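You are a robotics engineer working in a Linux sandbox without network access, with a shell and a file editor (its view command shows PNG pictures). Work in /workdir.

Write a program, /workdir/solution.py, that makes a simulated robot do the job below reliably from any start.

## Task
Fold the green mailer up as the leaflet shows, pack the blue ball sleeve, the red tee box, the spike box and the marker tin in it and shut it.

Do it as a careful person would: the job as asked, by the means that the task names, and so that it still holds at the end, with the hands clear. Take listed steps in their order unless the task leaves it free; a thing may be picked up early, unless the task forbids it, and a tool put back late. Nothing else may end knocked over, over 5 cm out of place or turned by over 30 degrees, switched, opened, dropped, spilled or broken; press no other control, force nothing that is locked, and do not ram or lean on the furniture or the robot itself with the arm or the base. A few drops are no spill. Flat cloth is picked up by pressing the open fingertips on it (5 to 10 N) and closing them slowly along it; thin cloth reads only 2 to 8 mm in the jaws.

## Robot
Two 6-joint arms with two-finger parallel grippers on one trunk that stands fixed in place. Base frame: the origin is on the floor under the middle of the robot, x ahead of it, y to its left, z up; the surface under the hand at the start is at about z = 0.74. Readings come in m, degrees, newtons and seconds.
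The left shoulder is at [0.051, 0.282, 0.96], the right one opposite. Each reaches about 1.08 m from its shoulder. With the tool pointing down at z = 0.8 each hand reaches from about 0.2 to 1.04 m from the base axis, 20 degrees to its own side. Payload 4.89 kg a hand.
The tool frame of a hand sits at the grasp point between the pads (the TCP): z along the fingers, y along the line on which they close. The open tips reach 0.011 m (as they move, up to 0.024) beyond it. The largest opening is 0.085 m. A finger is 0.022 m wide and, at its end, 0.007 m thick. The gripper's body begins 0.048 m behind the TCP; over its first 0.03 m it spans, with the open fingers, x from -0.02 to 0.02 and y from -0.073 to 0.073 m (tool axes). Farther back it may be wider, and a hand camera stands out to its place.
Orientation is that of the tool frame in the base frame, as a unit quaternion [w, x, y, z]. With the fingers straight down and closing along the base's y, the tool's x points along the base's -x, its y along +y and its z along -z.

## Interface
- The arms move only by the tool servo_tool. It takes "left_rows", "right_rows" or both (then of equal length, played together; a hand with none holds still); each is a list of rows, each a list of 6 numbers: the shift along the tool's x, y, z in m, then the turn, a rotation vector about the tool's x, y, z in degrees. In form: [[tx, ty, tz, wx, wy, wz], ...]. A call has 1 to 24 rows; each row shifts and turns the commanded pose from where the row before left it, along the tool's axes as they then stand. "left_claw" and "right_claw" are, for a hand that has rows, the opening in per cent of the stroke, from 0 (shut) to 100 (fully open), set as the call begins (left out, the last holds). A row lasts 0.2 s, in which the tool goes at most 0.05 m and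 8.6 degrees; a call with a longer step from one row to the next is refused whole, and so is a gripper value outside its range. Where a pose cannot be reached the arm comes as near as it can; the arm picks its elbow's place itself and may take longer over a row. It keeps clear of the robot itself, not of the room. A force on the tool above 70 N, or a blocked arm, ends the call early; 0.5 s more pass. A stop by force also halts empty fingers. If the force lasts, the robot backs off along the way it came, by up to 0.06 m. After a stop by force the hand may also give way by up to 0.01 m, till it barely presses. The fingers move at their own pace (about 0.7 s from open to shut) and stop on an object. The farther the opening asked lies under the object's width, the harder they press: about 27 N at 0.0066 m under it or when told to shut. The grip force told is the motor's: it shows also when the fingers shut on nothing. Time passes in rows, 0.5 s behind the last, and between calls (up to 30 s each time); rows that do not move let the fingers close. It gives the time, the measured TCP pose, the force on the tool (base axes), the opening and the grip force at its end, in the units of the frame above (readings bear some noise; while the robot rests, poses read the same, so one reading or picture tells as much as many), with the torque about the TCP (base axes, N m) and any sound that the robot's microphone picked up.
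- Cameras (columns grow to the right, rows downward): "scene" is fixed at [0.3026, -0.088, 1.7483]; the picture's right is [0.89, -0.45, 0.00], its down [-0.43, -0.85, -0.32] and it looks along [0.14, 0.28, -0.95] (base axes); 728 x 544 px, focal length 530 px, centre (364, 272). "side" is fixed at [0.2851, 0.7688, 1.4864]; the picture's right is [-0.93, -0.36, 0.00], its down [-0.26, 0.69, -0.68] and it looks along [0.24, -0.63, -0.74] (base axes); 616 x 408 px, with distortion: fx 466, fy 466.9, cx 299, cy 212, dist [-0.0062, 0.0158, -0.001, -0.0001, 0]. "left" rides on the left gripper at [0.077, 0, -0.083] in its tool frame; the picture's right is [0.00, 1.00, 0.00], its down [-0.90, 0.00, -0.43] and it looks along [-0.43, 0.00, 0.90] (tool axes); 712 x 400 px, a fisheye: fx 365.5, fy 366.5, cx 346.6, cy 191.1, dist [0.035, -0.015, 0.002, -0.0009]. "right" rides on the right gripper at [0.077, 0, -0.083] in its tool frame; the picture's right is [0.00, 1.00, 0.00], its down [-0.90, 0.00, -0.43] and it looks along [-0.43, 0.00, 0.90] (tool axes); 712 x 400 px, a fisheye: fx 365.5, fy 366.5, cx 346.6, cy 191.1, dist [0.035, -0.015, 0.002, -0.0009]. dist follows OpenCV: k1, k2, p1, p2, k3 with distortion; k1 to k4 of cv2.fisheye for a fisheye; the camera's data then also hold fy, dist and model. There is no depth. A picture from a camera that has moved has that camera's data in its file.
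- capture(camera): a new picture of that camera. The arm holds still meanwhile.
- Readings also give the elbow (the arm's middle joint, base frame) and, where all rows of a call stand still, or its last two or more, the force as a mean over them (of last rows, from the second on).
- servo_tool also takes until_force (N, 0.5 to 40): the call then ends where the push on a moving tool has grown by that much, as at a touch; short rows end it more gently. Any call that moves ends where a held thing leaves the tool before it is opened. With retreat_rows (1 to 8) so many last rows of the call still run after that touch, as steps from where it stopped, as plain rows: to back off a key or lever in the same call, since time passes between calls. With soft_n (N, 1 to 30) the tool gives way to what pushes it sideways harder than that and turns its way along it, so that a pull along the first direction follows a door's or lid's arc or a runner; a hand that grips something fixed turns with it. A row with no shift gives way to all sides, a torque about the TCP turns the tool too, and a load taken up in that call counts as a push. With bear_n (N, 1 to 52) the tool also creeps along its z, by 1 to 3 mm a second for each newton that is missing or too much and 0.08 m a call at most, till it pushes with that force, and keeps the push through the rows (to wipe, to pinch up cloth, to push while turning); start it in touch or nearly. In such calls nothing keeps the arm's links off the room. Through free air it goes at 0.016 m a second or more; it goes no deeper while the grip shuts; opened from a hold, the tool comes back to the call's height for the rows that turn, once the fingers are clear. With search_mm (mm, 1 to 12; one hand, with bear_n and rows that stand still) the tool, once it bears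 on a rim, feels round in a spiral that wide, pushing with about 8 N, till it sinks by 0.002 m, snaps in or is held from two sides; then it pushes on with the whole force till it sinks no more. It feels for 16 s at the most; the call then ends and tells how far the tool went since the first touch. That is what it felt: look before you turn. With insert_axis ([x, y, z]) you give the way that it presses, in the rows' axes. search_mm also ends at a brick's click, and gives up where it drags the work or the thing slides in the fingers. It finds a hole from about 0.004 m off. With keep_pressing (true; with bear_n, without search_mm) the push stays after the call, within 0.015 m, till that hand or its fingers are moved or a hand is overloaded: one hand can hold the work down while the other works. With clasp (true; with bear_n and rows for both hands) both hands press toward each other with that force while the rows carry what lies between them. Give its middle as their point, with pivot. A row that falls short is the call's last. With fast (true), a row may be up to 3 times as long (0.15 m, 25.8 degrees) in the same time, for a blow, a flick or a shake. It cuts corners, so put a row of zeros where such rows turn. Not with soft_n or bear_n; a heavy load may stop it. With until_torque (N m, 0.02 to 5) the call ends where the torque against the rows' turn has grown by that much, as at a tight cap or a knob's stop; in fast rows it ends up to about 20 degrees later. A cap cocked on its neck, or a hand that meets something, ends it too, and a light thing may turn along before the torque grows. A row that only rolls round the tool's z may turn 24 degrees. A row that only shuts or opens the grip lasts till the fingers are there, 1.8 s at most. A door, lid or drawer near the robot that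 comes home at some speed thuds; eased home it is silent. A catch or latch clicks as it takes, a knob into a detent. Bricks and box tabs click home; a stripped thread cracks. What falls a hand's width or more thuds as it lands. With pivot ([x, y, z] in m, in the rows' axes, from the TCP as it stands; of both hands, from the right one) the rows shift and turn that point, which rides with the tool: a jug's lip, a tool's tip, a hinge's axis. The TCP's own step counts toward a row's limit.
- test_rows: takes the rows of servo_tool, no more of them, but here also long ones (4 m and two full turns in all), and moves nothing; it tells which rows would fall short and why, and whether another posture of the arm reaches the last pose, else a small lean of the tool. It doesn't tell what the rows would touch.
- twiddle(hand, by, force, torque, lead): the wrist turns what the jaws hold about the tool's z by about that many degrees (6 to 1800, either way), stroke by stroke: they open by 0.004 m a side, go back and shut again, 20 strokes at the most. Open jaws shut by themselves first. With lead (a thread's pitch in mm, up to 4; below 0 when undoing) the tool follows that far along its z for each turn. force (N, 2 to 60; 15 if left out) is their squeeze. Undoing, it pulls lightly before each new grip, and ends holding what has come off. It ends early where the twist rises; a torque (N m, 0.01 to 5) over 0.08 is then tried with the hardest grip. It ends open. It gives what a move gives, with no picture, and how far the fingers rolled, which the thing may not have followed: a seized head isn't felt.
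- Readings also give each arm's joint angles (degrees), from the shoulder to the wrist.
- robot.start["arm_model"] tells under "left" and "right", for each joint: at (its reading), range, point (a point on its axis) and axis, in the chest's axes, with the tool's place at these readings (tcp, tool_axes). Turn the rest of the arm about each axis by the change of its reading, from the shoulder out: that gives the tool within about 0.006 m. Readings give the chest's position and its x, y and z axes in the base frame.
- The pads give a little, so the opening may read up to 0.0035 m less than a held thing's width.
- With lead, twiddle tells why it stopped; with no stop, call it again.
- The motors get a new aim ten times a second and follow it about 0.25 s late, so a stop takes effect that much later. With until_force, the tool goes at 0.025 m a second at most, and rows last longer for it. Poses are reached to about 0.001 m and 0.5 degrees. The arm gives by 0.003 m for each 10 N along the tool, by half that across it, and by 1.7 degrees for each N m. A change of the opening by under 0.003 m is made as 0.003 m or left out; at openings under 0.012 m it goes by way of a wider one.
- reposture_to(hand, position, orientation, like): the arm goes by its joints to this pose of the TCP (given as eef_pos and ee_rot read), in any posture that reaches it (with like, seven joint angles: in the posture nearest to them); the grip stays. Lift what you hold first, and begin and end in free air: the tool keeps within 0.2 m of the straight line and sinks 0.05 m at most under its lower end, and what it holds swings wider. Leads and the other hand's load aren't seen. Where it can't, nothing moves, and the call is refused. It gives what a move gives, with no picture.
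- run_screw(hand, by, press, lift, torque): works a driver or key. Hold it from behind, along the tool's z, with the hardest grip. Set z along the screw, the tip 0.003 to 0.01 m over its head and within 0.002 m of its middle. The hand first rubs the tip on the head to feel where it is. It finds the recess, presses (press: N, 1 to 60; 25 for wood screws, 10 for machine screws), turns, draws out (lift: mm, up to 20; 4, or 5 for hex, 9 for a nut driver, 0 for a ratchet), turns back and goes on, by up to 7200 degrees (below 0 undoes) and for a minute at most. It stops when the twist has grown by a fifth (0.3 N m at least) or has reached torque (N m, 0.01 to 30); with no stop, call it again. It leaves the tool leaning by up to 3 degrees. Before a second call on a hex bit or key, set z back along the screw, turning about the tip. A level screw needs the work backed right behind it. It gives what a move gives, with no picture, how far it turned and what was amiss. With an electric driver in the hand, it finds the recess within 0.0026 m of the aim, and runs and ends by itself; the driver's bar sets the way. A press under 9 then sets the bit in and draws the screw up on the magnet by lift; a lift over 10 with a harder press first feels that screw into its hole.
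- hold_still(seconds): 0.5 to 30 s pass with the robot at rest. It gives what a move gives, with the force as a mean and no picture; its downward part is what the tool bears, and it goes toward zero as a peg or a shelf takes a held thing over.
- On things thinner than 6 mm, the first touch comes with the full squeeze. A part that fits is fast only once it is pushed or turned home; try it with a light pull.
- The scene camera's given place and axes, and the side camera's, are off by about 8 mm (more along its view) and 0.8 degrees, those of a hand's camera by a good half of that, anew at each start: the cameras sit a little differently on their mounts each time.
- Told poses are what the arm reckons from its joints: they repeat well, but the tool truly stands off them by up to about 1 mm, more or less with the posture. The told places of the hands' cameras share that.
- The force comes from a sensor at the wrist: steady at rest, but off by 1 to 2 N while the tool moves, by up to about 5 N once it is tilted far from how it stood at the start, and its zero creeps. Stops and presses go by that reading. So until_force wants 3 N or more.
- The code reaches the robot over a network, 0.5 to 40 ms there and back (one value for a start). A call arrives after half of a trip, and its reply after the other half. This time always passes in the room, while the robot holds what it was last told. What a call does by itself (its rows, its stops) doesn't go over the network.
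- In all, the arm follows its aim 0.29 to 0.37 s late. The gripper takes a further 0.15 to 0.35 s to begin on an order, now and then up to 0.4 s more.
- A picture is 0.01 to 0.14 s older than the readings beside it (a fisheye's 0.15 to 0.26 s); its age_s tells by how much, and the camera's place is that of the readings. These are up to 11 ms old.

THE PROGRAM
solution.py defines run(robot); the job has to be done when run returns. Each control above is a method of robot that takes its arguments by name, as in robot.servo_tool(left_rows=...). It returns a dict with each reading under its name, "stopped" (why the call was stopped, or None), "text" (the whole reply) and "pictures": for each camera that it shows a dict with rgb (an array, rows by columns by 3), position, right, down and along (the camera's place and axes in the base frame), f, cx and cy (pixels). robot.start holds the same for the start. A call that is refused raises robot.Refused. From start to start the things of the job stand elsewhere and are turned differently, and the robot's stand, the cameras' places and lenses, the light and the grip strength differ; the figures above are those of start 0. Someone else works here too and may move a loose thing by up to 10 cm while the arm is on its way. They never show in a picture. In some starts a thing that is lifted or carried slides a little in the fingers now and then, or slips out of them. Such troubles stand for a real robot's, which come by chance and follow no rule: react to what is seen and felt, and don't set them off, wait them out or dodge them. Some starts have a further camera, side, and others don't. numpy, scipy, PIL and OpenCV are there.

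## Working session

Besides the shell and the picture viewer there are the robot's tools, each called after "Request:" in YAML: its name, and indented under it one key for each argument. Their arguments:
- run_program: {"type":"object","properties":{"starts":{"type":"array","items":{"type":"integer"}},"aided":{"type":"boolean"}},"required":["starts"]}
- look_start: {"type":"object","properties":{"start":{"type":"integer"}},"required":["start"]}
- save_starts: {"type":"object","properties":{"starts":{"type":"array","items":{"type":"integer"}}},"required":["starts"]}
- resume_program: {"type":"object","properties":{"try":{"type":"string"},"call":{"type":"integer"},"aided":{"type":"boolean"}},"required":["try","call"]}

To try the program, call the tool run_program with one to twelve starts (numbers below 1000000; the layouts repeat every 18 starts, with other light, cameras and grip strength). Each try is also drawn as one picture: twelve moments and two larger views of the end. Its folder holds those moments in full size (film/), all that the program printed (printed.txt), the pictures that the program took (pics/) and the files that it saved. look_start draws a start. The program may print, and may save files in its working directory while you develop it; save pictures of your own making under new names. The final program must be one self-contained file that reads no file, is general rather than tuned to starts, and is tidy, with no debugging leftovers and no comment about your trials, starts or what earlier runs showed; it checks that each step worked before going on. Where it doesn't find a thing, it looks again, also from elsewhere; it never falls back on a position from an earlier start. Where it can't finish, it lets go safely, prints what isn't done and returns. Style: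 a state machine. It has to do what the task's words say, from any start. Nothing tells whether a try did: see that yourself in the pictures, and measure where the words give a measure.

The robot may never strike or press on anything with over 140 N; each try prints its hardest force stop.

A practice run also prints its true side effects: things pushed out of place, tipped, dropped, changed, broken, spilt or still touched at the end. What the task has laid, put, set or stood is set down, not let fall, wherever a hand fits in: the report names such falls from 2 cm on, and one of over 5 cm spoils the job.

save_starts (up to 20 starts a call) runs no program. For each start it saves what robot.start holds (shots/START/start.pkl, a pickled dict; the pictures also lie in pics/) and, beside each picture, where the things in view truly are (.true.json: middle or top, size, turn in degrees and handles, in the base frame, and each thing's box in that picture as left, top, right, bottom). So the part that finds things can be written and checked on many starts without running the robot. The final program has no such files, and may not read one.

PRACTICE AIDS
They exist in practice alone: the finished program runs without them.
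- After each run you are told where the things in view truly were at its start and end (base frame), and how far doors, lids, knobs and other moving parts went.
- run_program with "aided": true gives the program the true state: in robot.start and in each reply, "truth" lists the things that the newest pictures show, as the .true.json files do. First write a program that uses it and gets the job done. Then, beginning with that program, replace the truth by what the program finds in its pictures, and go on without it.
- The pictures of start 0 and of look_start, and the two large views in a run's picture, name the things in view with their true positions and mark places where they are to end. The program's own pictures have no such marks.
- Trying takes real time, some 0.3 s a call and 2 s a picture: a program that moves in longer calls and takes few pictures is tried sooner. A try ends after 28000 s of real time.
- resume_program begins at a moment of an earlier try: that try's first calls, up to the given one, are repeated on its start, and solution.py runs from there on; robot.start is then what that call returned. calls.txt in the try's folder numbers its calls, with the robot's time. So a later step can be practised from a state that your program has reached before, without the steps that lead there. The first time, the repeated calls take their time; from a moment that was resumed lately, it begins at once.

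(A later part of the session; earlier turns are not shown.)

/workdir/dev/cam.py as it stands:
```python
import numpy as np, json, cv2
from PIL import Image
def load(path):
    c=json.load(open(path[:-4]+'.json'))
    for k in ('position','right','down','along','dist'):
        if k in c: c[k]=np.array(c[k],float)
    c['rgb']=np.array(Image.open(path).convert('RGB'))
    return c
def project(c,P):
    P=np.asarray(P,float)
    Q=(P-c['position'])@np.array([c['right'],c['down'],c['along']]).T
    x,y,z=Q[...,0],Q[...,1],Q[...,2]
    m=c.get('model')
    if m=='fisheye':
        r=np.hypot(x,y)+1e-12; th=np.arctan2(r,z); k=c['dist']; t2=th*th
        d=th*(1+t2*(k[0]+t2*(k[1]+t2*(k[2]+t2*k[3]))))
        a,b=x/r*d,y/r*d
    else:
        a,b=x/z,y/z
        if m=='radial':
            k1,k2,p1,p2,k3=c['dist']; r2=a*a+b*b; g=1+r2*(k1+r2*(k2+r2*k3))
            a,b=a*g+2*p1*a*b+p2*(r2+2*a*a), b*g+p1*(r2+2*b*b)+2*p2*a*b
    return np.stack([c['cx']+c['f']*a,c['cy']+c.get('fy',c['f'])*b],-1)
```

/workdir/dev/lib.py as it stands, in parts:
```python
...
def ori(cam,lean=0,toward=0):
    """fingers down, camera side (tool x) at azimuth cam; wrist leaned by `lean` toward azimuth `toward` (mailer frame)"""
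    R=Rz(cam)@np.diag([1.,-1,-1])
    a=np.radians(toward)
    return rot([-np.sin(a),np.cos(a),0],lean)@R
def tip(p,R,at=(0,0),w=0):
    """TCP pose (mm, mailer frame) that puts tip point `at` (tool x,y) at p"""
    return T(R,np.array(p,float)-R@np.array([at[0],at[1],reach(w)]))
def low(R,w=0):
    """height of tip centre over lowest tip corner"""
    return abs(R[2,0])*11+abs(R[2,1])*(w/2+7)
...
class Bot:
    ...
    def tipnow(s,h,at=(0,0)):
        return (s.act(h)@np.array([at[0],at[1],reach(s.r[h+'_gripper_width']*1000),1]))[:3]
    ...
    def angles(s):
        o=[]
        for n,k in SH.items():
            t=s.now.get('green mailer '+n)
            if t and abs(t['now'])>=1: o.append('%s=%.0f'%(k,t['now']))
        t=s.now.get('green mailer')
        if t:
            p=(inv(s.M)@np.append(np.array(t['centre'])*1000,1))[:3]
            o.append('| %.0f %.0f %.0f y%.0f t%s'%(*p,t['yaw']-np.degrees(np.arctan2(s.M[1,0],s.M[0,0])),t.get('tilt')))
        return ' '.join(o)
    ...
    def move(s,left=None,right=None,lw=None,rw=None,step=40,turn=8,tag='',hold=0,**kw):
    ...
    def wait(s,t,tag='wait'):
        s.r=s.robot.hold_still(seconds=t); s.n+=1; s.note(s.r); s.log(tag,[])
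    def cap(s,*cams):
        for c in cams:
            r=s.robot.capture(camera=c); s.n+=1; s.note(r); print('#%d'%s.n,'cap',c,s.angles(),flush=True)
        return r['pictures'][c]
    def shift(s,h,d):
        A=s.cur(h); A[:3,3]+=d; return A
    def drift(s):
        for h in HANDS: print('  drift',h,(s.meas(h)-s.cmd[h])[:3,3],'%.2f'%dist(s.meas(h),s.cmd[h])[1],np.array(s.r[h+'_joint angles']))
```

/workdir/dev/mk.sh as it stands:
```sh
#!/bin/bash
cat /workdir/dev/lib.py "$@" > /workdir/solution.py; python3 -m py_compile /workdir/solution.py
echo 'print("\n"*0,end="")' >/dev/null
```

Request:
run_program:
  starts: [4]
  aided: true

```text
start 4: the program ran to its end; ended at 32 s after 21 calls; force stops 0; side effects: prize box is still touched; picture: runs/004_start4/film.png
truly, at the start (base frame, m): green mailer middle [0.429, 0.252, 0.741], turned -90.0 degrees; blue ball sleeve middle [0.549, -0.045, 0.772], turned -19.0 degrees; green mailer inside top [0.433, 0.252, 0.743], turned -90.0 degrees; red tee box middle [0.524, -0.119, 0.76], turned -19.0 degrees; spike box middle [0.457, -0.178, 0.762], turned -19.0 degrees; marker tin middle [0.543, -0.207, 0.759], turned -19.0 degrees; prize goods board middle [0.524, -0.119, 0.744], turned -19.0 degrees; green mailer back wall middle [0.519, 0.252, 0.741], turned to -0.0 degrees (shut 90.0, open 0.0); green mailer right back ear middle [0.518, 0.13, 0.741], turned to 0.0 degrees (shut 90.0, open 0.0); green mailer lid middle [0.608, 0.253, 0.741], turned to -0.0 degrees (shut 90.0, open 0.0); green mailer right lid wing middle [0.608, 0.138, 0.741], turned to 0.0 degrees (shut 90.0, open 0.0); green mailer right outer wall middle [0.43, 0.118, 0.741], turned to -0.0 degrees (shut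 90.0, open 0.0); green mailer right wall top middle [0.43, 0.081, 0.741], turned to 0.0 degrees (shut 90.0, open 0.0); green mailer left back ear middle [0.517, 0.375, 0.741], turned to 0.0 degrees (shut 90.0, open 0.0); green mailer tuck flap middle [0.692, 0.253, 0.741], turned to -0.0 degrees (shut 90.0, open 0.0); green mailer right inner wall middle [0.43, 0.044, 0.741], turned to 0.0 degrees (shut 90.0, open 0.0)
truly, at the end (base frame, m): green mailer middle [0.429, 0.252, 0.741], turned -90.0 degrees; blue ball sleeve middle [0.549, -0.045, 0.772], turned -19.0 degrees; green mailer inside top [0.433, 0.252, 0.743], turned -90.0 degrees; red tee box middle [0.524, -0.119, 0.76], turned -19.0 degrees; spike box middle [0.457, -0.178, 0.762], turned -19.0 degrees; marker tin middle [0.543, -0.207, 0.759], turned -19.0 degrees; green mailer right outer wall middle [0.43, 0.118, 0.741], turned to 0.0 degrees (shut 90.0, open 0.0); green mailer right back ear middle [0.518, 0.13, 0.741], turned to 0.0 degrees (shut 90.0, open 0.0); green mailer right wall top middle [0.43, 0.081, 0.742], turned to -0.0 degrees (shut 90.0, open 0.0); green mailer back wall middle [0.519, 0.253, 0.741], turned to 0.0 degrees (shut 90.0, open 0.0); green mailer right front ear middle [0.341, 0.129, 0.742], turned to 0.0 degrees (shut 90.0, open 0.0); green mailer front wall middle [0.34, 0.252, 0.742], turned to 0.0 degrees (shut 90.0, open 0.0); green mailer right inner wall middle [0.43, 0.045, 0.742], turned to -0.0 degrees (shut 90.0, open 0.0); green mailer left front ear middle [0.34, 0.374, 0.742], turned to -0.0 degrees (shut 90.0, open 0.0); green mailer right lid wing middle [0.608, 0.139, 0.741], turned to 0.0 degrees (shut 90.0, open 0.0); green mailer lid middle [0.608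, 0.253, 0.742], turned to -0.0 degrees (shut 90.0, open 0.0)
truly, parts that move: green mailer back wall turns from 90 (shut) to 0 (open) degrees: -0 at the start, -0 to -0 on the way, 0 at the end; green mailer right back ear turns from 90 (shut) to 0 (open) degrees: 0 at the start, 0 to 0 on the way, 0 at the end; green mailer lid turns from 90 (shut) to 0 (open) degrees: -0 at the start, -0 to -0 on the way, -0 at the end; green mailer right lid wing turns from 90 (shut) to 0 (open) degrees: 0 at the start, 0 to 0 on the way, 0 at the end; green mailer right outer wall turns from 90 (shut) to 0 (open) degrees: -0 at the start, -0 to -0 on the way, 0 at the end; green mailer right wall top turns from 90 (shut) to 0 (open) degrees: 0 at the start, 0 to 0 on the way, -0 at the end; green mailer left back ear turns from 90 (shut) to 0 (open) degrees: 0 at the start, 0 to 0 on the way, 0 at the end; green mailer tuck flap turns from 90 (shut) to 0 (open) degrees: -0 at the start, -0 to -0 on the way, -0 at the end
#1 go t3 L [ -50.1 -130.1   60.9] F[ 0.3  0.7 -0.5] w0 R [70.3 20.3 79.1] F[ 0.6  0.2 -0.5] w0 | 0 0 1 y-0 t0
  drift left [-0.2  0.1  0.9] 0.23 [ -3.9 -16.7   0.  156.8 140.2  90.   -3.9]
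  drift right [ 0.3 -0.3 -0.9] 0.11 [ 37.6  34.5   0.  104.  157.7  66.6 -48.5]
#2 near t4 R [70.  20.5 11.5] F[ 0.5  0.2 -0.7] w0 | 0 0 1 y-0 t0
#3 press t6 R [69.8 20.8  8.4] F[ 2.6 -2.6  9.8] w0 | 0 0 1 y-0 t0
#4 down t7 L [ -50.3 -133.2   35.5] F[0.2 0.4 1.2] w0 | 0 0 1 y-0 t0 left hand out of reach, approached as far as the arm can: row 2 (row 2: the arm would meet the robot's body; short by 0.028 m and 0.0 degrees)
#5 touch t9 L [ -50.3 -133.4   34.4] F[1.2 0.1 1.1] w0 | 0 0 1 y-0 t0
#7 off t18 L [ -49.9 -133.4   71.2] F[ 1.3  0.2 -0.2] w0 | 0 0 1 y-0 t0
#8 cap left | 0 0 1 y-0 t0
#9 cap right | 0 0 1 y-0 t0
#10 cap side | 0 0 1 y-0 t0
#11 push-1 t19 L [ -50.8 -131.    71.1] F[ 0.7  0.1 -0.3] w0 | 0 0 1 y-0 t0
#12 push1 t21 L [ -49.9 -128.6   70.6] F[ 0.7 -0.1  0.1] w0 | 0 0 1 y-0 t0
#13 push2.5 t22 L [ -50.3 -127.3   70.6] F[ 1.1 -0.1  0.9] w0 | 0 0 1 y-0 t0
#14 push4 t24 L [ -50.2 -125.7   70.8] F[ 0.3 -0.3  0.6] w0 | 0 0 1 y-0 t0
#15 lift3 t26 L [ -50.  -125.9   74. ] F[0.4 0.2 0.4] w0 | 0 0 1 y-0 t0
#16 lift6 t27 L [ -50.4 -125.3   76.9] F[-0.1 -0.3 -0.1] w0 | 0 0 1 y-0 t0
#17 lift10 t29 L [ -49.8 -124.7   80.8] F[ 1.1 -0.4  0.2] w0 | 0 0 1 y-0 t0
#18 lift15 t32 L [ -50.  -124.1   86. ] F[ 0.4 -0.4  0.1] w0 | 0 0 1 y-0 t0
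#19 cap left | 0 0 1 y-0 t0
#20 cap right | 0 0 1 y-0 t0
#21 cap side | 0 0 1 y-0 t0
  drift left [ 2.7  0.  36.1] 0.16 [ -3.7 -21.    0.  153.5 132.7  90.1  -3.8]
  drift right [1.1 0.2 4.8] 0.34 [ 37.5  42.5   0.  104.6 166.7  66.4 -48.4]
```

```bash
cd /workdir/dev; python3 - <<'E'
from cam import *
res=0.004
xs=np.arange(1.3,-0.1,-res); ys=np.arange(0.8,-0.7,-res)
Y,X=np.meshgrid(ys,xs)
P=np.stack([X,Y,np.full_like(X,0.74)],-1)
tiles=[]
for s in range(18):
    c=load(f'../shots/{s}/pics/000_scene.png'); px=project(c,P).astype(np.float32)
    im=cv2.remap(c['rgb'],px[...,0],px[...,1],cv2.INTER_LINEAR)
    for x in (0,0.5,1.0): cv2.line(im,(0,int((1.3-x)/res)),(400,int((1.3-x)/res)),(255,0,0),1)
    for y in (-0.5,0,0.5): cv2.line(im,(int((0.8-y)/res),0),(int((0.8-y)/res),400),(255,0,0),1)
    cv2.putText(im,str(s),(5,25),0,0.8,(255,255,0),2)
    tiles.append(im)
Image.fromarray(np.vstack([np.hstack(tiles[i*6:i*6+6]) for i in range(3)])).save('../v/top.png')
ims=[np.array(Image.open(f'../runs/004_start4/pics/{n}.png').convert('RGB').resize((712,400))) for n in ('008_left','009_right','010_side','000_side')]
Image.fromarray(np.vstack([np.hstack(ims[:2]),np.hstack(ims[2:])])).save('../v/a.png')
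E
```

```text
Traceback (most recent call last):
  File "<stdin>", line 15, in <module>
FileNotFoundError: [Errno 2] No such file or directory: '../runs/004_start4/pics/008_left.png'
```

View /workdir/v/top.png

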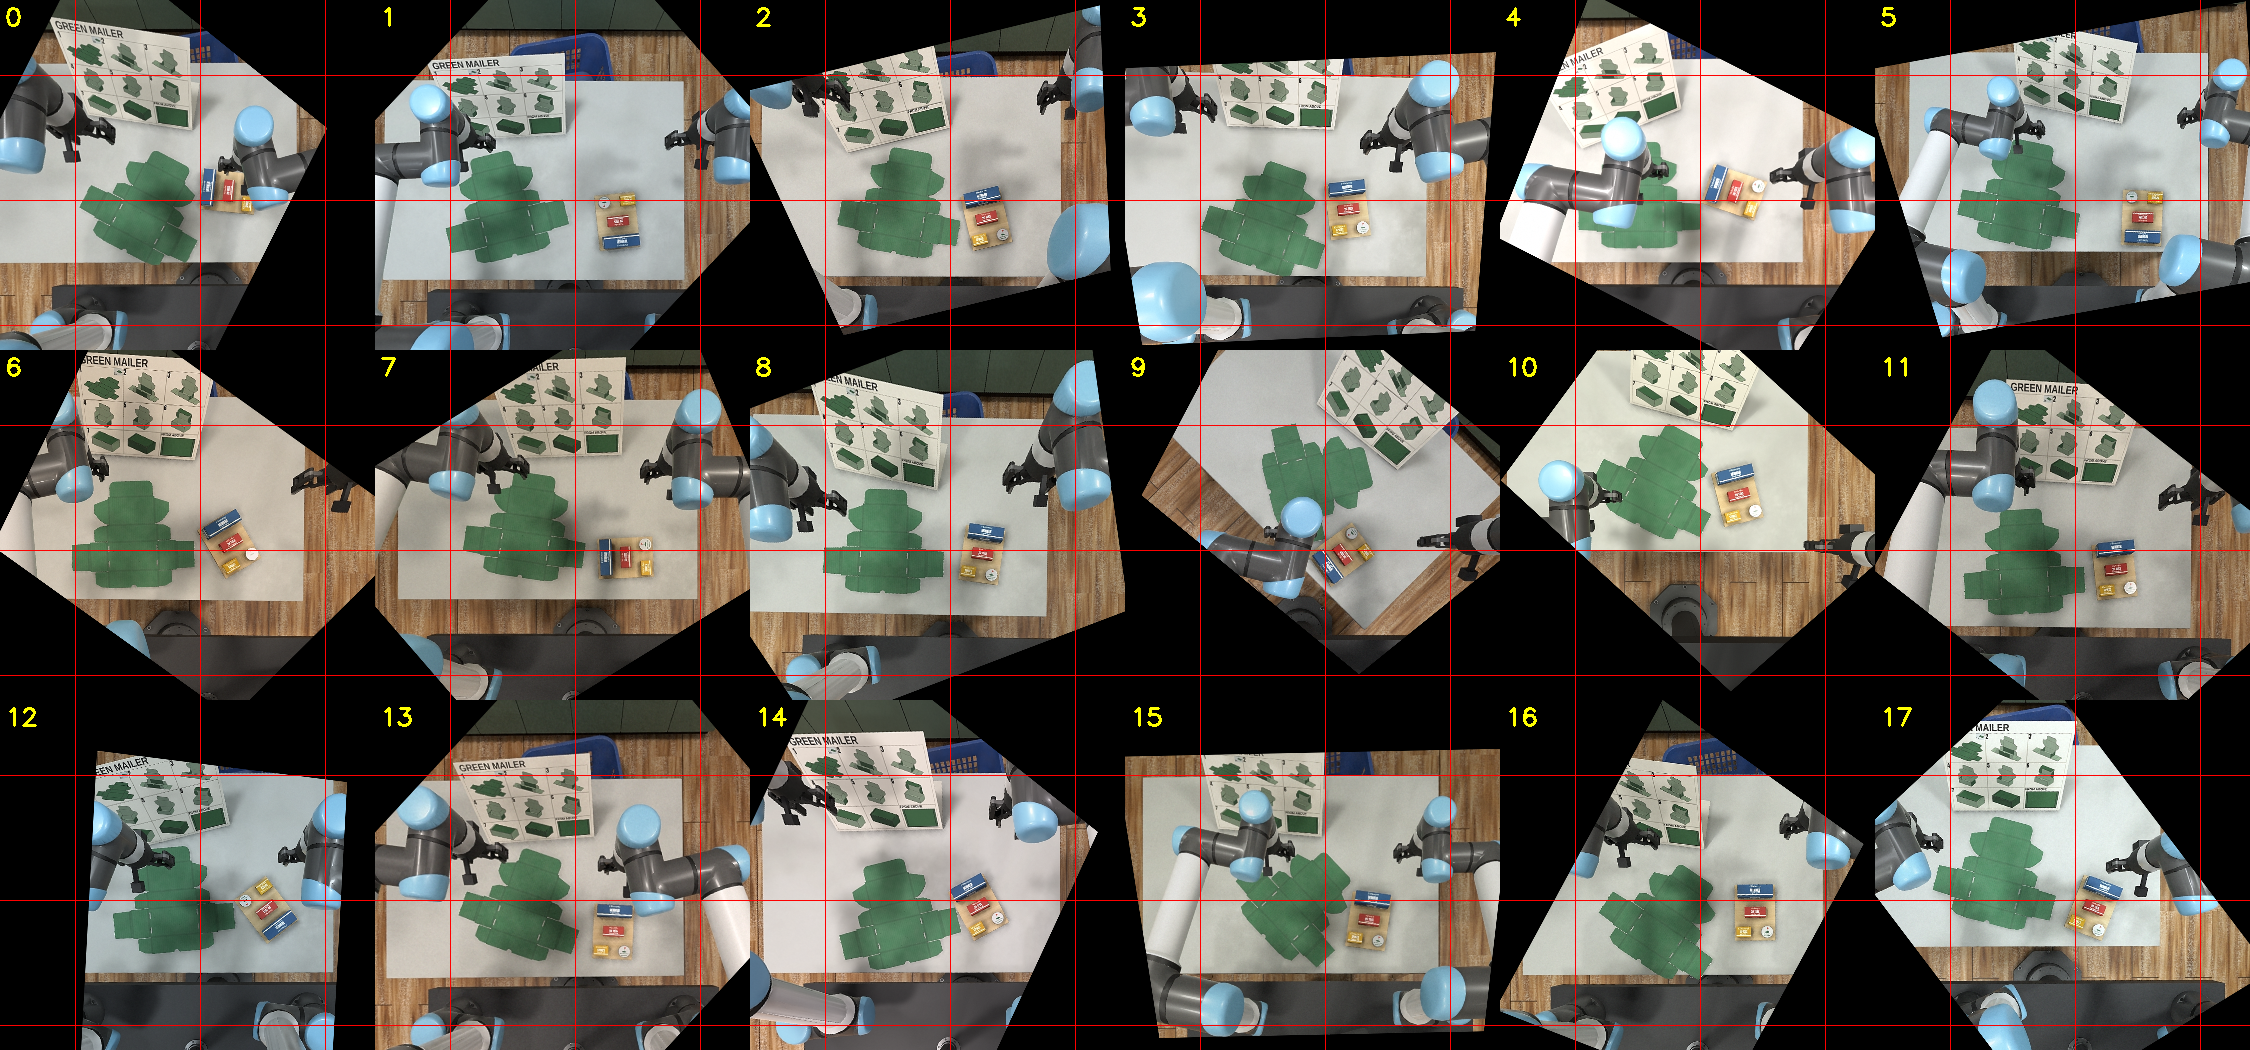

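View /workdir/v/a.png

```text
The path /workdir/v/a.png does not exist. Please provide a valid path.
```

```bash
cd /workdir/dev; cat > mont.py <<'E'
import sys,glob,numpy as np,cv2
from PIL import Image
# usage: mont.py run [first] [last] [cols]
run=sorted(glob.glob('/workdir/runs/*'))[-1] if sys.argv[1]=='-' else glob.glob('/workdir/runs/%03d_*'%int(sys.argv[1]))[0]
fs=[f for f in sorted(glob.glob(run+'/pics/*.png'),key=lambda f:int(f.split('/')[-1].split('_')[0])) if not f.split('/')[-1].startswith('000')]
a=int(sys.argv[2]) if len(sys.argv)>2 else 0; b=int(sys.argv[3]) if len(sys.argv)>3 else 999
cols=int(sys.argv[4]) if len(sys.argv)>4 else 3
fs=fs[a:b]; W,H=(600,338) if cols>2 else (712,400)
ims=[]
for f in fs:
    im=Image.open(f).convert('RGB')
    im=np.array(im.resize((W,H),Image.LANCZOS)); cv2.putText(im,f.split('/')[-1][:-4],(3,16),0,0.55,(255,0,0),2); ims.append(im)
while len(ims)%cols: ims.append(np.zeros_like(ims[0]))
Image.fromarray(np.vstack([np.hstack(ims[i:i+cols]) for i in range(0,len(ims),cols)])).save('/workdir/v/a.png'); print(run,len(fs))
E
python3 mont.py - 0 3 2
```

```text
/workdir/runs/004_start4 3
```

View /workdir/v/a.png

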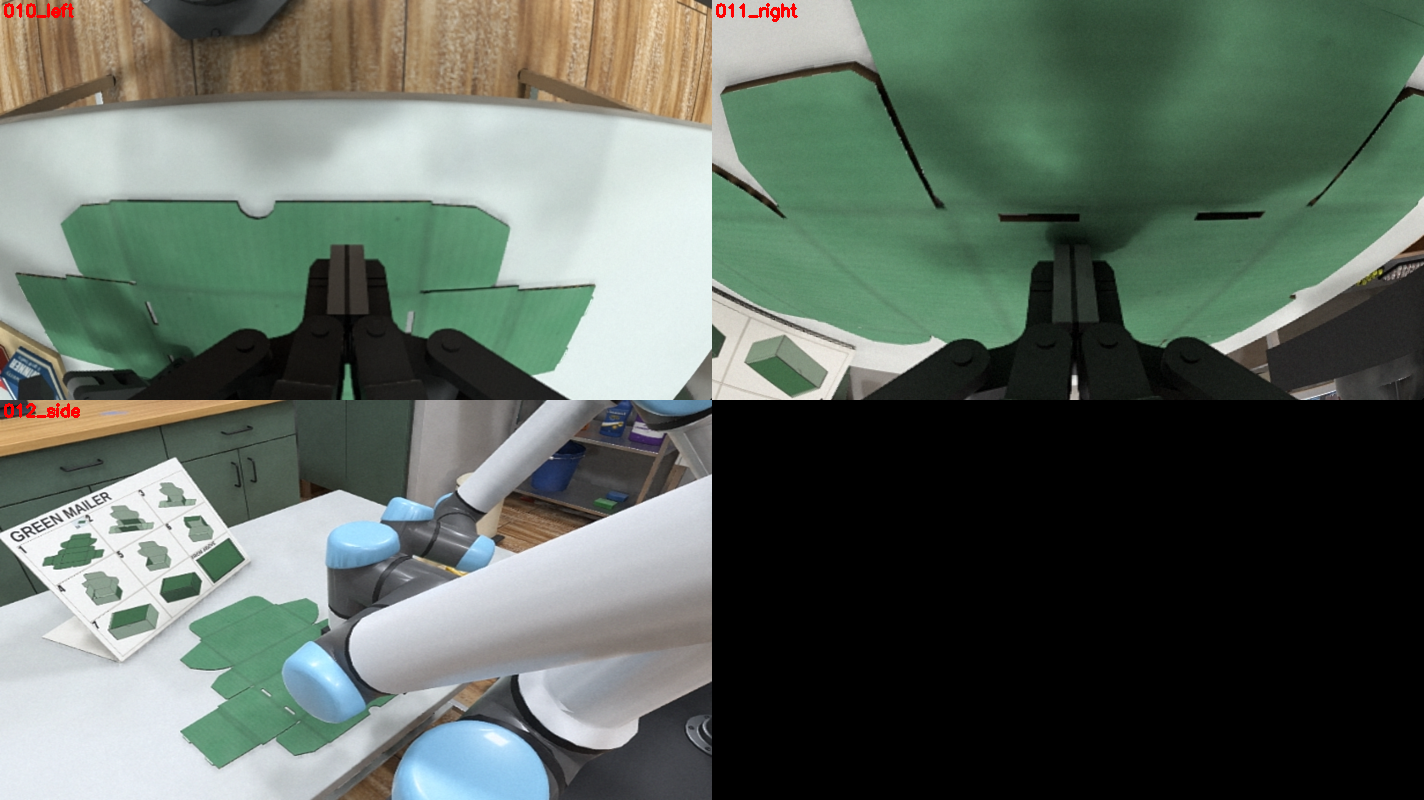

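```bash
cd /workdir/dev; cat > e2.py <<'E'
def run(robot):
    b=Bot(robot)
    RR=ori(0,30,0)
    RL=ori(180,0,0)
    v=189;L=56;u0=-90
    b.move(left=tip([u0-L-16,v,60],RL),right=tip([30,175,90],RR),lw=0,rw=0,tag='go')
    b.move(right=tip([30,175,3+low(RR)+3],RR),left=tip([u0-L-16,v,4],RL),tag='near')
    b.move(right=tip([30,175,3+low(RR)-6],RR),left=tip([u0-L-16,v,-1.5],RL),step=2,hold=2,tag='press')
    z=b.tipnow('left')[2]
    b.move(left=tip([u0-L-16,v,z+0.3],RL),step=1,hold=2,tag='off')
    b.cap('left')
    for d in (-1,1,2):
        b.move(left=tip([u0-L-11+d,v,z+0.3],RL),step=1,hold=2,tag='push%g'%d)
    for zz in (3,6,10,15):
        b.move(left=tip([u0-L-11+2+zz*zz/2/L,v,z+0.3+zz],RL),step=1,hold=2,tag='lift%g'%zz)
    b.cap('left')
    def P(th,off=0):
        a=np.radians(th)
        if th<=90: return tip([u0-L*np.cos(a)-1.5*np.sin(a)-11-off,v,max(3,1.5+L*np.sin(a)-12)],RL)
        r=L-12
        return tip([u0-r*np.cos(a)-1.5*np.sin(a)-11-off,v,1.5+r*np.sin(a)-1.5*np.cos(a)],RL)
    last=20
    for th in (30,60,90,120,150):
        b.move(left=[P(t) for t in np.arange(last,th+1,5)],hold=3,tag='fold%g'%th)
        last=max(th-50,10)
        b.move(left=[P(t) for t in np.arange(th,last-1,-10)],hold=1,tag='back')
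        b.wait(3)
    b.wait(10);b.wait(20)
    b.cap('left')
    b.drift()
E
./mk.sh e2.py
```

```text
(no output)
```

Request:
run_program:
  starts: [4]
  aided: true

```text
start 4: the program ran to its end; ended at 98 s after 31 calls; force stops 0; side effects: prize box lid is still touched; prize box left dust is still touched; picture: runs/005_start4/film.png
truly, at the start (base frame, m): green mailer middle [0.429, 0.252, 0.741], turned -90.0 degrees; blue ball sleeve middle [0.549, -0.045, 0.772], turned -19.0 degrees; green mailer inside top [0.433, 0.252, 0.743], turned -90.0 degrees; red tee box middle [0.524, -0.119, 0.76], turned -19.0 degrees; spike box middle [0.457, -0.178, 0.762], turned -19.0 degrees; marker tin middle [0.543, -0.207, 0.759], turned -19.0 degrees; prize goods board middle [0.524, -0.119, 0.744], turned -19.0 degrees; green mailer back wall middle [0.519, 0.252, 0.741], turned to -0.0 degrees (shut 90.0, open 0.0); green mailer right back ear middle [0.518, 0.13, 0.741], turned to 0.0 degrees (shut 90.0, open 0.0); green mailer lid middle [0.608, 0.253, 0.741], turned to -0.0 degrees (shut 90.0, open 0.0); green mailer right lid wing middle [0.608, 0.138, 0.741], turned to 0.0 degrees (shut 90.0, open 0.0); green mailer right outer wall middle [0.43, 0.118, 0.741], turned to -0.0 degrees (shut 90.0, open 0.0); green mailer right wall top middle [0.43, 0.081, 0.741], turned to 0.0 degrees (shut 90.0, open 0.0); green mailer left back ear middle [0.517, 0.375, 0.741], turned to 0.0 degrees (shut 90.0, open 0.0); green mailer tuck flap middle [0.692, 0.253, 0.741], turned to -0.0 degrees (shut 90.0, open 0.0); green mailer right inner wall middle [0.43, 0.044, 0.741], turned to 0.0 degrees (shut 90.0, open 0.0)
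truly, at the end (base frame, m): green mailer middle [0.43, 0.249, 0.742], turned -90.0 degrees; blue ball sleeve middle [0.549, -0.045, 0.772], turned -19.0 degrees; green mailer inside top [0.434, 0.249, 0.743], turned -90.0 degrees; red tee box middle [0.524, -0.119, 0.76], turned -19.0 degrees; spike box middle [0.457, -0.178, 0.762], turned -19.0 degrees; marker tin middle [0.543, -0.207, 0.759], turned -19.0 degrees; green mailer left lid wing middle [0.608, 0.337, 0.766], turned to 96.0 degrees (shut 90.0, open 0.0); green mailer lid middle [0.608, 0.25, 0.741], turned to 0.0 degrees (shut 90.0, open 0.0); green mailer right lid wing middle [0.609, 0.135, 0.742], turned to 0.1 degrees (shut 90.0, open 0.0); green mailer back wall middle [0.52, 0.25, 0.741], turned to -0.0 degrees (shut 90.0, open 0.0); green mailer tuck flap middle [0.693, 0.25, 0.742], turned to 0.1 degrees (shut 90.0, open 0.0); green mailer right back ear middle [0.519, 0.127, 0.742], turned to 0.1 degrees (shut 90.0, open 0.0); green mailer left back ear middle [0.518, 0.372, 0.742], turned to 0.1 degrees (shut 90.0, open 0.0); green mailer right outer wall middle [0.43, 0.115, 0.741], turned to 0.0 degrees (shut 90.0, open 0.0); green mailer left outer wall middle [0.43, 0.384, 0.742], turned to -0.0 degrees (shut 90.0, open 0.0); green mailer left wall top middle [0.43, 0.421, 0.742], turned to -0.0 degrees (shut 90.0, open 0.0)
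truly, parts that move: green mailer back wall turns from 90 (shut) to 0 (open) degrees: -0 at the start, -0 to -0 on the way, -0 at the end; green mailer right back ear turns from 90 (shut) to 0 (open) degrees: 0 at the start, 0 to 0.1 on the way, 0.1 at the end; green mailer lid turns from 90 (shut) to 0 (open) degrees: -0 at the start, -0 to -0 on the way, 0 at the end; green mailer right lid wing turns from 90 (shut) to 0 (open) degrees: 0 at the start, 0 to 0.1 on the way, 0.1 at the end; green mailer right outer wall turns from 90 (shut) to 0 (open) degrees: -0 at the start, -0 to -0 on the way, 0 at the end; green mailer right wall top turns from 90 (shut) to 0 (open) degrees: 0 at the start, 0 to 0 on the way, -0 at the end; green mailer left back ear turns from 90 (shut) to 0 (open) degrees: 0 at the start, 0 to 0.1 on the way, 0.1 at the end; green mailer tuck flap turns from 90 (shut) to 0 (open) degrees: -0 at the start, -0 to 0.1 on the way, 0.1 at the end
#1 go t3 L [-162.5  189.3   60.3] F[ 0.4  0.3 -0.5] w0 R [ 30.  175.1  89.8] F[ 0.9 -0.2 -1.2] w0 | 0 0 1 y-0 t0
#2 near t4 L [-161.4  189.     4.7] F[ 1.  -0.2  0.5] w0 R [ 30.4 175.9  12.1] F[ 0.5 -0.1 -1.1] w0 | 0 0 1 y-0 t0
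#3 press t6 L [-161.3  189.1    0. ] F[0.4 0.7 1.8] w0 R [ 30.3 175.9   8.2] F[ 2.5 -2.3 10.5] w0 | 0 0 2 y-0 t0
#4 off t8 L [-161.4  188.8    1.1] F[1.  0.2 0.7] w0 | 0 0 2 y-0 t0
#5 cap left | 0 0 2 y-0 t0
#6 push-1 t10 L [-159.2  189.     1.1] F[-1.4  1.5  0.3] w0 | 0 0 2 y-0 t0
#7 push1 t11 L [-158.7  189.     1.5] F[-6.8  1.1  0.5] w0 | 1 0 2 y-0 t0
#8 push2 t12 L [-158.4  189.1    1.2] F[-7.9  0.9  1.2] w0 | 1 0 2 y-0 t0
#9 lift3 t14 L [-157.7  189.     4.6] F[-7.7  1.2 -0.3] w0 wL=4 | 1 0 2 y-0 t0
#10 lift6 t16 L [-157.3  189.     8.3] F[-7.7  1.3  0.9] w0 wL=7 | 1 0 2 y-0 t0
#11 lift10 t18 L [-156.8  188.9   11.9] F[-8.1  1.1  0.1] w0 wL=11 | 1 0 2 y-0 t0
#12 lift15 t20 L [-155.6  189.1   17.1] F[-7.7  1.4  0.7] w0 wL=16 | 1 0 2 y-0 t0
#13 cap left wL=16 | 1 0 2 y-0 t0
#14 fold30 t22 L [-154.1  189.5   19.1] F[-10.2   1.1   2.9] w0 wL=18 | 2 1 2 y-0 t0
#15 back t24 L [-156.9  189.5    4.5] F[-2.8  0.7  1.1] w0 wL=4 | 2 1 2 y-0 t0
#16 wait t27 wL=4 | 2 1 2 y-0 t0
#17 fold60 t31 L [-134.8  190.    44.7] F[-13.5  -1.4  13.8] w0 wL=50 | 3 1 2 y-0 t0
#18 back t33 L [-156.3  188.3    3.6] F[ 0.6 -0.1  0.8] w0 wL=17 | 3 1 2 y-0 t0
#19 wait t36 wL=17 | 3 1 2 y-0 t0
#20 fold90 t41 L [-102.6  188.9   46.7] F[-1.7 -0.4  0.5] w0 wL=87 | 3 1 2 y-0 t0
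#21 back t43 L [-144.5  189.    26.4] F[ 0.9 -0.3  0.3] w0 wL=44 | 3 1 2 y-0 t0
#22 wait t46 wL=44 | 3 1 2 y-0 t0
#23 fold120 t51 L [-80.3 188.9  41.7] F[-1.3 -0.9  0.4] w0 wL=116 | 3 1 2 y-0 t0
#24 back t53 L [-122.1  188.9   43.4] F[1.1 0.1 0.4] w0 wL=67 | 3 1 2 y-0 t0
#25 wait t57 wL=67 | 3 1 2 y-0 t0
#26 fold150 t61 L [-63.8 188.4  25.9] F[ 0.6 -0.4  1.6] w0 wL=146 | 3 1 2 y-0 t0
#27 back t63 L [-95.  188.5  46. ] F[0.2 0.2 0. ] w0 wL=96 | 3 1 2 y-0 t0
#28 wait t67 wL=96 | 3 1 2 y-0 t0
#29 wait t77 wL=96 | 3 1 2 y-0 t0
#30 wait t98 wL=96 | 3 1 2 y-0 t0
#31 cap left wL=96 | 3 1 2 y-0 t0
  drift left [-0.5  0.1  0.9] 0.16 [ -6.3  25.6   0.  112.4 138.   90.  -96.5]
  drift right [ 1.9 -0.5  5.6] 0.25 [ 32.6  54.2   0.   77.4 149.2  65.2 -53.5]
```

```bash
cd /workdir/dev; cat > prim.py <<'E'
def d2(a): a=np.radians(a); return np.array([np.cos(a),np.sin(a)])
def chain_pt(lens,angs,s=None):
    """point on the outer face of a chain (out, up) at length s from the first hinge; also its direction"""
    p=np.array([0,1.5]);a=0
    if s is None: s=sum(lens)
    for i,(L,t) in enumerate(zip(lens,angs)):
        a+=t
        if s<=L or i==len(lens)-1: return p+d2(a)*s+1.5*d2(a-90),a
        p=p+d2(a)*L; s-=L
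def plane_pose(hinge,az,q,lean,cam_out):
    """leading bottom edge of the shut tip at q=(out,up) in the fold plane; az = outward azimuth; lean>0 outward"""
    R=ori(az if cam_out else az+180,lean,az)
    o=d2(az)
    p=[hinge[0]+o[0]*q[0],hinge[1]+o[1]*q[0],q[1]]
    return tip(p,R,at=(-11 if cam_out else 11,0))
def press(b,h,p,R,w,depth=7,other=None):
    b.move(**{h:tip([p[0],p[1],p[2]+low(R,w)+4],R,w=w)},tag=None)
    b.move(**{h:tip([p[0],p[1],p[2]+low(R,w)-depth],R,w=w)},step=3,hold=2,tag='press')
def catch(b,h,hinge,az,L,cam_out,over=1.5):
    P=lambda q:plane_pose(hinge,az,q,0,cam_out)
    b.move(**{h:[P([L+6,30]),P([L+6,4])]},tag=None)
    b.move(**{h:P([L+6,-1.0])},step=2,hold=2,tag='table')
    b.move(**{h:[P([L+5,0.3]),P([L-over,0.3])]},step=2,hold=2,tag='edge')
E
cat > e3.py <<'E'
def run(robot):
    b=Bot(robot)
    RR=ori(0,10,0)
    H=(-20,56.5);lens=(66.5,110,59)
    b.move(left=plane_pose(H,90,[235.5+6,80],0,False),right=tip([195,0,90],RR,w=80),lw=0,rw=80,tag='go')
    press(b,'right',[195,0,3],RR,80,8)
    catch(b,'left',H,90,235.5,False)
    def P(angs,s,lean):
        q,a=chain_pt(lens,angs,s); return plane_pose(H,90,q,lean,False)
    def E(angs,drop):
        q,a=chain_pt(lens,angs); return plane_pose(H,90,q+[-1.5,-drop],0,False)
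    b.move(left=[E((0,0,5),0),E((0,2,10),0),E((1,4,15),1)],step=5,hold=1,tag='a')
    b.move(left=[E((3,7,20),2),E((6,10,25),4),E((10,14,28),6)],step=10,hold=1,tag='b')
    b.move(left=[E((15,18,28),9),E((22,22,25),12),E((30,25,20),15),E((42,28,15),18)],step=10,hold=1,tag='c')
    b.cap('side')
    b.move(left=[P((55,30,13),215,0),P((70,30,13),205,10),P((85,30,10),190,20)],step=15,hold=1,tag='d')
    b.move(left=[P((95,25,0),160,25),P((105,15,0),110,30),P((115,0,0),60,30)],step=15,hold=1,tag='e')
    b.cap('side')
    b.move(left=[P((125,0,0),56,25),P((135,0,0),56,20)],step=5,hold=2,tag='f')
    b.cap('side')
    b.move(left=[P((120,0,0),56,30),P((100,0,0),56,45),P((80,0,0),60,55)],step=15,hold=2,tag='g')
    b.move(left=b.shift('left',[0,40,40]),tag='h')
    b.cap('side','scene')
    b.drift()
E
./mk.sh prim.py e3.py
```

```text
(no output)
```

Request:
run_program:
  starts: [4]
  aided: true

```text
start 4: the program ran to its end; ended at 32 s after 19 calls; force stops 0; side effects: prize box right inner is still touched; picture: runs/006_start4/film.png
truly, at the start (base frame, m): green mailer middle [0.429, 0.252, 0.741], turned -90.0 degrees; blue ball sleeve middle [0.549, -0.045, 0.772], turned -19.0 degrees; green mailer inside top [0.433, 0.252, 0.743], turned -90.0 degrees; red tee box middle [0.524, -0.119, 0.76], turned -19.0 degrees; spike box middle [0.457, -0.178, 0.762], turned -19.0 degrees; marker tin middle [0.543, -0.207, 0.759], turned -19.0 degrees; prize goods board middle [0.524, -0.119, 0.744], turned -19.0 degrees; green mailer back wall middle [0.519, 0.252, 0.741], turned to -0.0 degrees (shut 90.0, open 0.0); green mailer right back ear middle [0.518, 0.13, 0.741], turned to 0.0 degrees (shut 90.0, open 0.0); green mailer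 lid middle [0.608, 0.253, 0.741], turned to -0.0 degrees (shut 90.0, open 0.0); green mailer right lid wing middle [0.608, 0.138, 0.741], turned to 0.0 degrees (shut 90.0, open 0.0); green mailer right outer wall middle [0.43, 0.118, 0.741], turned to -0.0 degrees (shut 90.0, open 0.0); green mailer right wall top middle [0.43, 0.081, 0.741], turned to 0.0 degrees (shut 90.0, open 0.0); green mailer left back ear middle [0.517, 0.375, 0.741], turned to 0.0 degrees (shut 90.0, open 0.0); green mailer tuck flap middle [0.692, 0.253, 0.741], turned to -0.0 degrees (shut 90.0, open 0.0); green mailer right inner wall middle [0.43, 0.044, 0.741], turned to 0.0 degrees (shut 90.0, open 0.0)
truly, at the end (base frame, m): green mailer middle [0.425, 0.252, 0.742], turned -89.0 degrees; blue ball sleeve middle [0.549, -0.045, 0.772], turned -19.0 degrees; green mailer inside top [0.429, 0.253, 0.743], turned -89.0 degrees; red tee box middle [0.524, -0.119, 0.76], turned -19.0 degrees; spike box middle [0.457, -0.178, 0.762], turned -19.0 degrees; marker tin middle [0.543, -0.207, 0.759], turned -19.0 degrees; green mailer right inner wall middle [0.429, 0.045, 0.741], turned to 0.5 degrees (shut 90.0, open 0.0); green mailer right wall top middle [0.429, 0.081, 0.741], turned to -0.1 degrees (shut 90.0, open 0.0); green mailer right outer wall middle [0.428, 0.118, 0.742], turned to -0.4 degrees (shut 90.0, open 0.0); green mailer lid middle [0.604, 0.256, 0.742], turned to -0.2 degrees (shut 90.0, open 0.0); green mailer back wall middle [0.516, 0.254, 0.742], turned to 0.1 degrees (shut 90.0, open 0.0); green mailer right back ear middle [0.516, 0.132, 0.742], turned to -0.0 degrees (shut 90.0, open 0.0); green mailer right front ear middle [0.339, 0.128, 0.742], turned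 to 0.0 degrees (shut 90.0, open 0.0); green mailer left lid wing middle [0.602, 0.37, 0.742], turned to 0.0 degrees (shut 90.0, open 0.0); green mailer left back ear middle [0.512, 0.377, 0.742], turned to -0.0 degrees (shut 90.0, open 0.0); green mailer tuck flap middle [0.689, 0.257, 0.742], turned to 0.9 degrees (shut 90.0, open 0.0)
truly, parts that move: green mailer back wall turns from 90 (shut) to 0 (open) degrees: -0 at the start, -0 to 0.1 on the way, 0.1 at the end; green mailer right back ear turns from 90 (shut) to 0 (open) degrees: 0 at the start, 0 to 0 on the way, -0 at the end; green mailer lid turns from 90 (shut) to 0 (open) degrees: -0 at the start, -0.2 to 4.2 on the way, -0.2 at the end; green mailer right lid wing turns from 90 (shut) to 0 (open) degrees: 0 at the start, 0 to 0.1 on the way, 0.1 at the end; green mailer right outer wall turns from 90 (shut) to 0 (open) degrees: -0 at the start, -0.6 to -0 on the way, -0.4 at the end; green mailer right wall top turns from 90 (shut) to 0 (open) degrees: 0 at the start, -0.4 to 0 on the way, -0.1 at the end; green mailer left back ear turns from 90 (shut) to 0 (open) degrees: 0 at the start, 0 to 0 on the way, -0 at the end; green mailer tuck flap turns from 90 (shut) to 0 (open) degrees: -0 at the start, -0 to 1 on the way, 0.9 at the end
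#1 go t3 L [-20.2 309.3  79.9] F[ 0.2  0.7 -0.3] w0 R [194.8   0.3  90.3] F[0.1 0.5 0. ] w80 | 0 0 1 y-0 t0
#3 press t7 R [195.    1.1   4.8] F[ 4.7 -0.5 16.8] w82 | 0 0 2 y-0 t0
#5 table t10 L [-20.5 308.9  -0.2] F[0.4 0.6 2.2] w0 | 0 0 2 y-0 t0
#6 edge t12 L [-20.9 303.3   0.7] F[-2.3  5.1  0.2] w0 | 0 -1 2 y1 t0
#7 a t14 L [-20.9 299.9  30. ] F[-0.3  4.  -0.1] w0 lid=4 tuck=1 | 0 -3 2 y1 t0
#8 b t17 L [-20.  269.8  97.6] F[ 1.2  0.2 -0.2] w0 | 0 -4 2 y1 t0
#9 c t21 L [-19.9 159.3 190.2] F[ 0.7 -0.  -0.4] w0 | 0 -4 2 y1 t0
#10 cap side | 0 -4 2 y1 t0
#11 d t24 L [-20.3  20.2 175.2] F[0.1 0.7 1.3] w0 | 0 -4 2 y1 t0
#12 e t27 L [-20.3  42.   51. ] F[-0.6  1.   1.2] w0 | 0 -4 2 y1 t0
#13 cap side | 0 -4 2 y1 t0
#14 f t29 L [-19.9  28.6  38.7] F[0.1 0.8 0.9] w0 | 0 -4 2 y1 t0
#15 cap side | 0 -4 2 y1 t0
#16 g t31 L [-20.4  74.9  51.2] F[-1.1  0.4  2.2] w0 | 0 -4 2 y1 t0
#17 h t32 L [-19.9 115.1  91.4] F[-0.6  0.1  2.8] w0 | 0 -4 2 y1 t0
#18 cap side | 0 -4 2 y1 t0
#19 cap scene | 0 -4 2 y1 t0
  drift left [ 0.3 -0.1  0.1] 0.08 [ 1.2 45.8  0.  73.2 64.1 89.1  0.6]
  drift right [0.9 0.3 7.1] 0.47 [ 35.8  34.2   0.  112.2 151.9  81.7 -54.1]
```

```bash
cd /workdir/dev; cat > film.py <<'E'
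import sys,glob,numpy as np,cv2
from PIL import Image
run=sorted(glob.glob('/workdir/runs/*'))[-1] if sys.argv[1]=='-' else glob.glob('/workdir/runs/%03d_*'%int(sys.argv[1]))[0]
fs=sorted(glob.glob(run+'/film/*.png'))
box=tuple(map(int,sys.argv[2].split(','))) if len(sys.argv)>2 else None
ims=[]
for f in fs:
    im=Image.open(f).convert('RGB')
    if box: im=im.crop(box)
    im=np.array(im.resize((400,int(400*im.size[1]/im.size[0])),Image.LANCZOS)); cv2.putText(im,f.split('/')[-1][:-4],(3,16),0,0.55,(255,0,0),2); ims.append(im)
Image.fromarray(np.vstack([np.hstack(ims[i:i+4]) for i in range(0,len(ims),4)])).save('/workdir/v/a.png')
E
python3 film.py - 100,120,420,400; cat ../runs/006*/calls.txt | tr '\n' ';'
```

```text
1 3.1 s servo_tool;2 4.3 s servo_tool;3 6.8 s servo_tool;4 8.0 s servo_tool;5 9.7 s servo_tool;6 11.7 s servo_tool;7 13.9 s servo_tool;8 16.6 s servo_tool;9 20.6 s servo_tool;10 20.6 s capture;11 23.6 s servo_tool;12 26.7 s servo_tool;13 26.7 s capture;14 28.9 s servo_tool;15 28.9 s capture;16 31.2 s servo_tool;17 32.2 s servo_tool;18 32.2 s capture;19 32.2 s capture;
```

View /workdir/v/a.png

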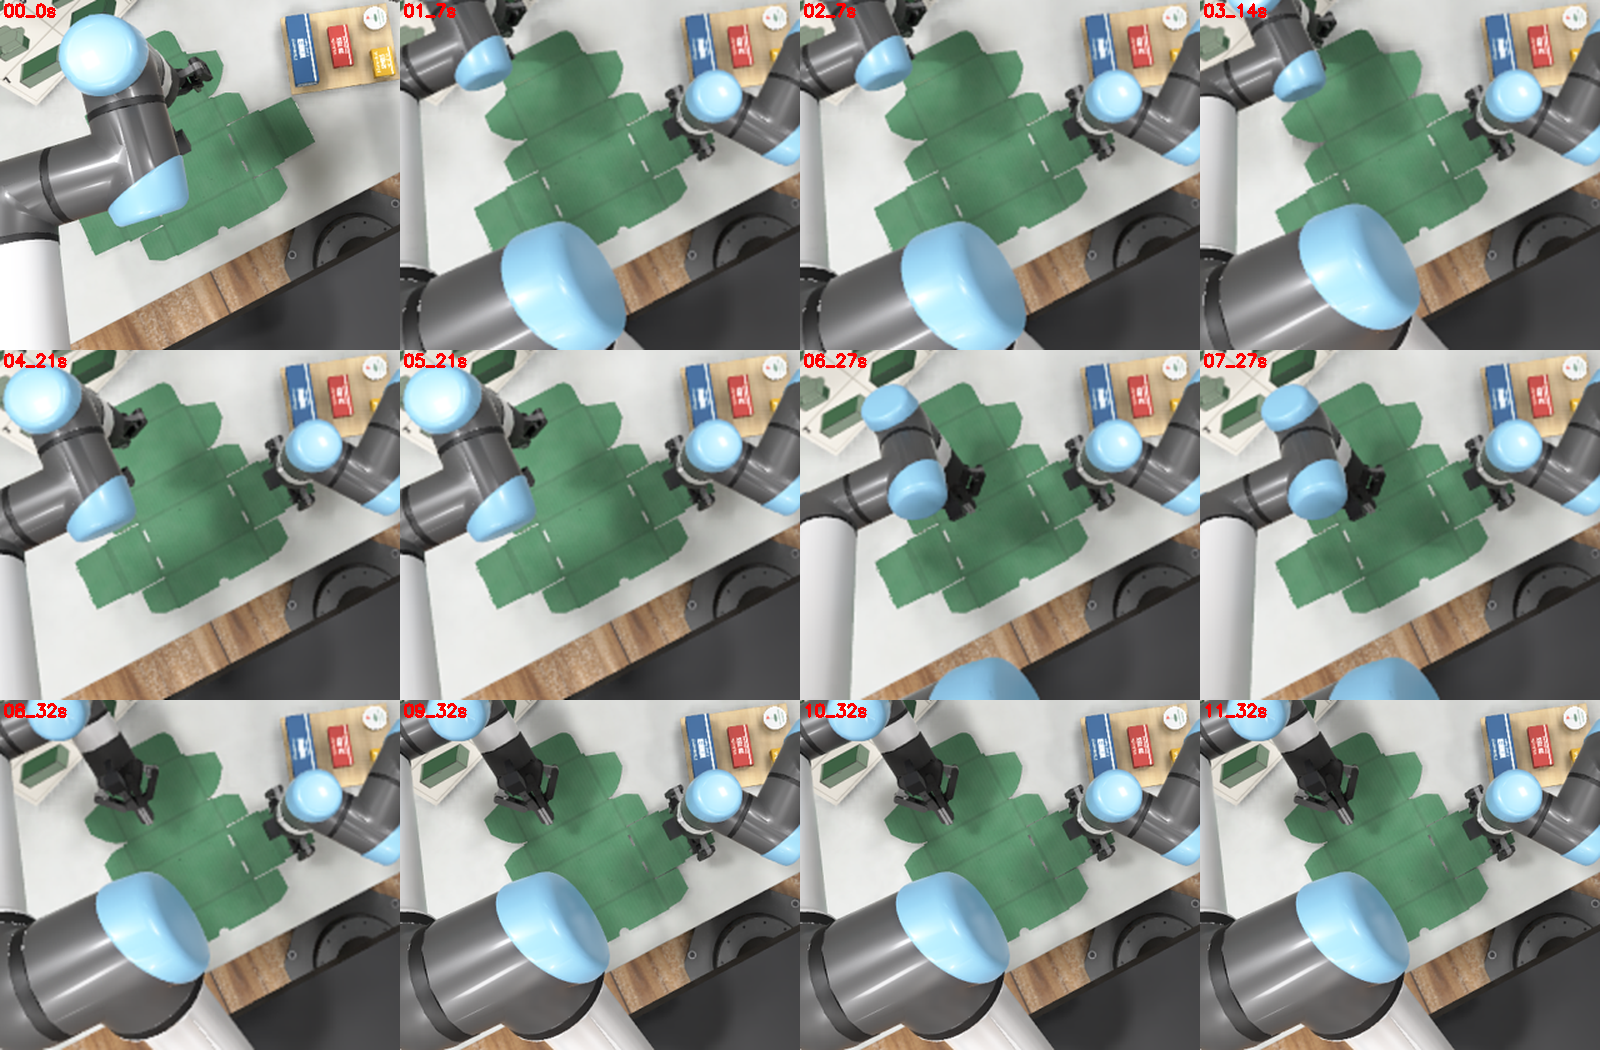

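```bash
cd /workdir/dev; sed -i "s/if t and abs(t\['now'\])>=1: o.append('%s=%.0f'%(k,t\['now'\]))/if t and abs(t['now'])>=0.7: o.append('%s=%.0f'%(k,t['now']))/" lib.py
cat > e3.py <<'E'
def run(robot):
    b=Bot(robot)
    RR=ori(0,10,0)
    H=(-20,56.5);lens=(66.5,110,59)
    b.move(left=plane_pose(H,90,[235.5+6,80],0,False),right=tip([195,0,90],RR,w=80),lw=0,rw=80,tag='go')
    press(b,'right',[195,0,3],RR,80,8)
    catch(b,'left',H,90,235.5,False)
    for z in (3,6,10,15,20,25,30,40,50,60,80,100):
        L=190
        b.move(left=plane_pose(H,90,[235.5-2-(L-np.sqrt(L*L-z*z)),z],0,False),step=3,hold=2,tag='z%d'%z)
        t=b.now.get('green mailer tuck flap'); print(t['centre'],t['pivot'],t['handles'],b.now['green mailer lid']['pivot'])
E
./mk.sh prim.py e3.py
```

```text
(no output)
```

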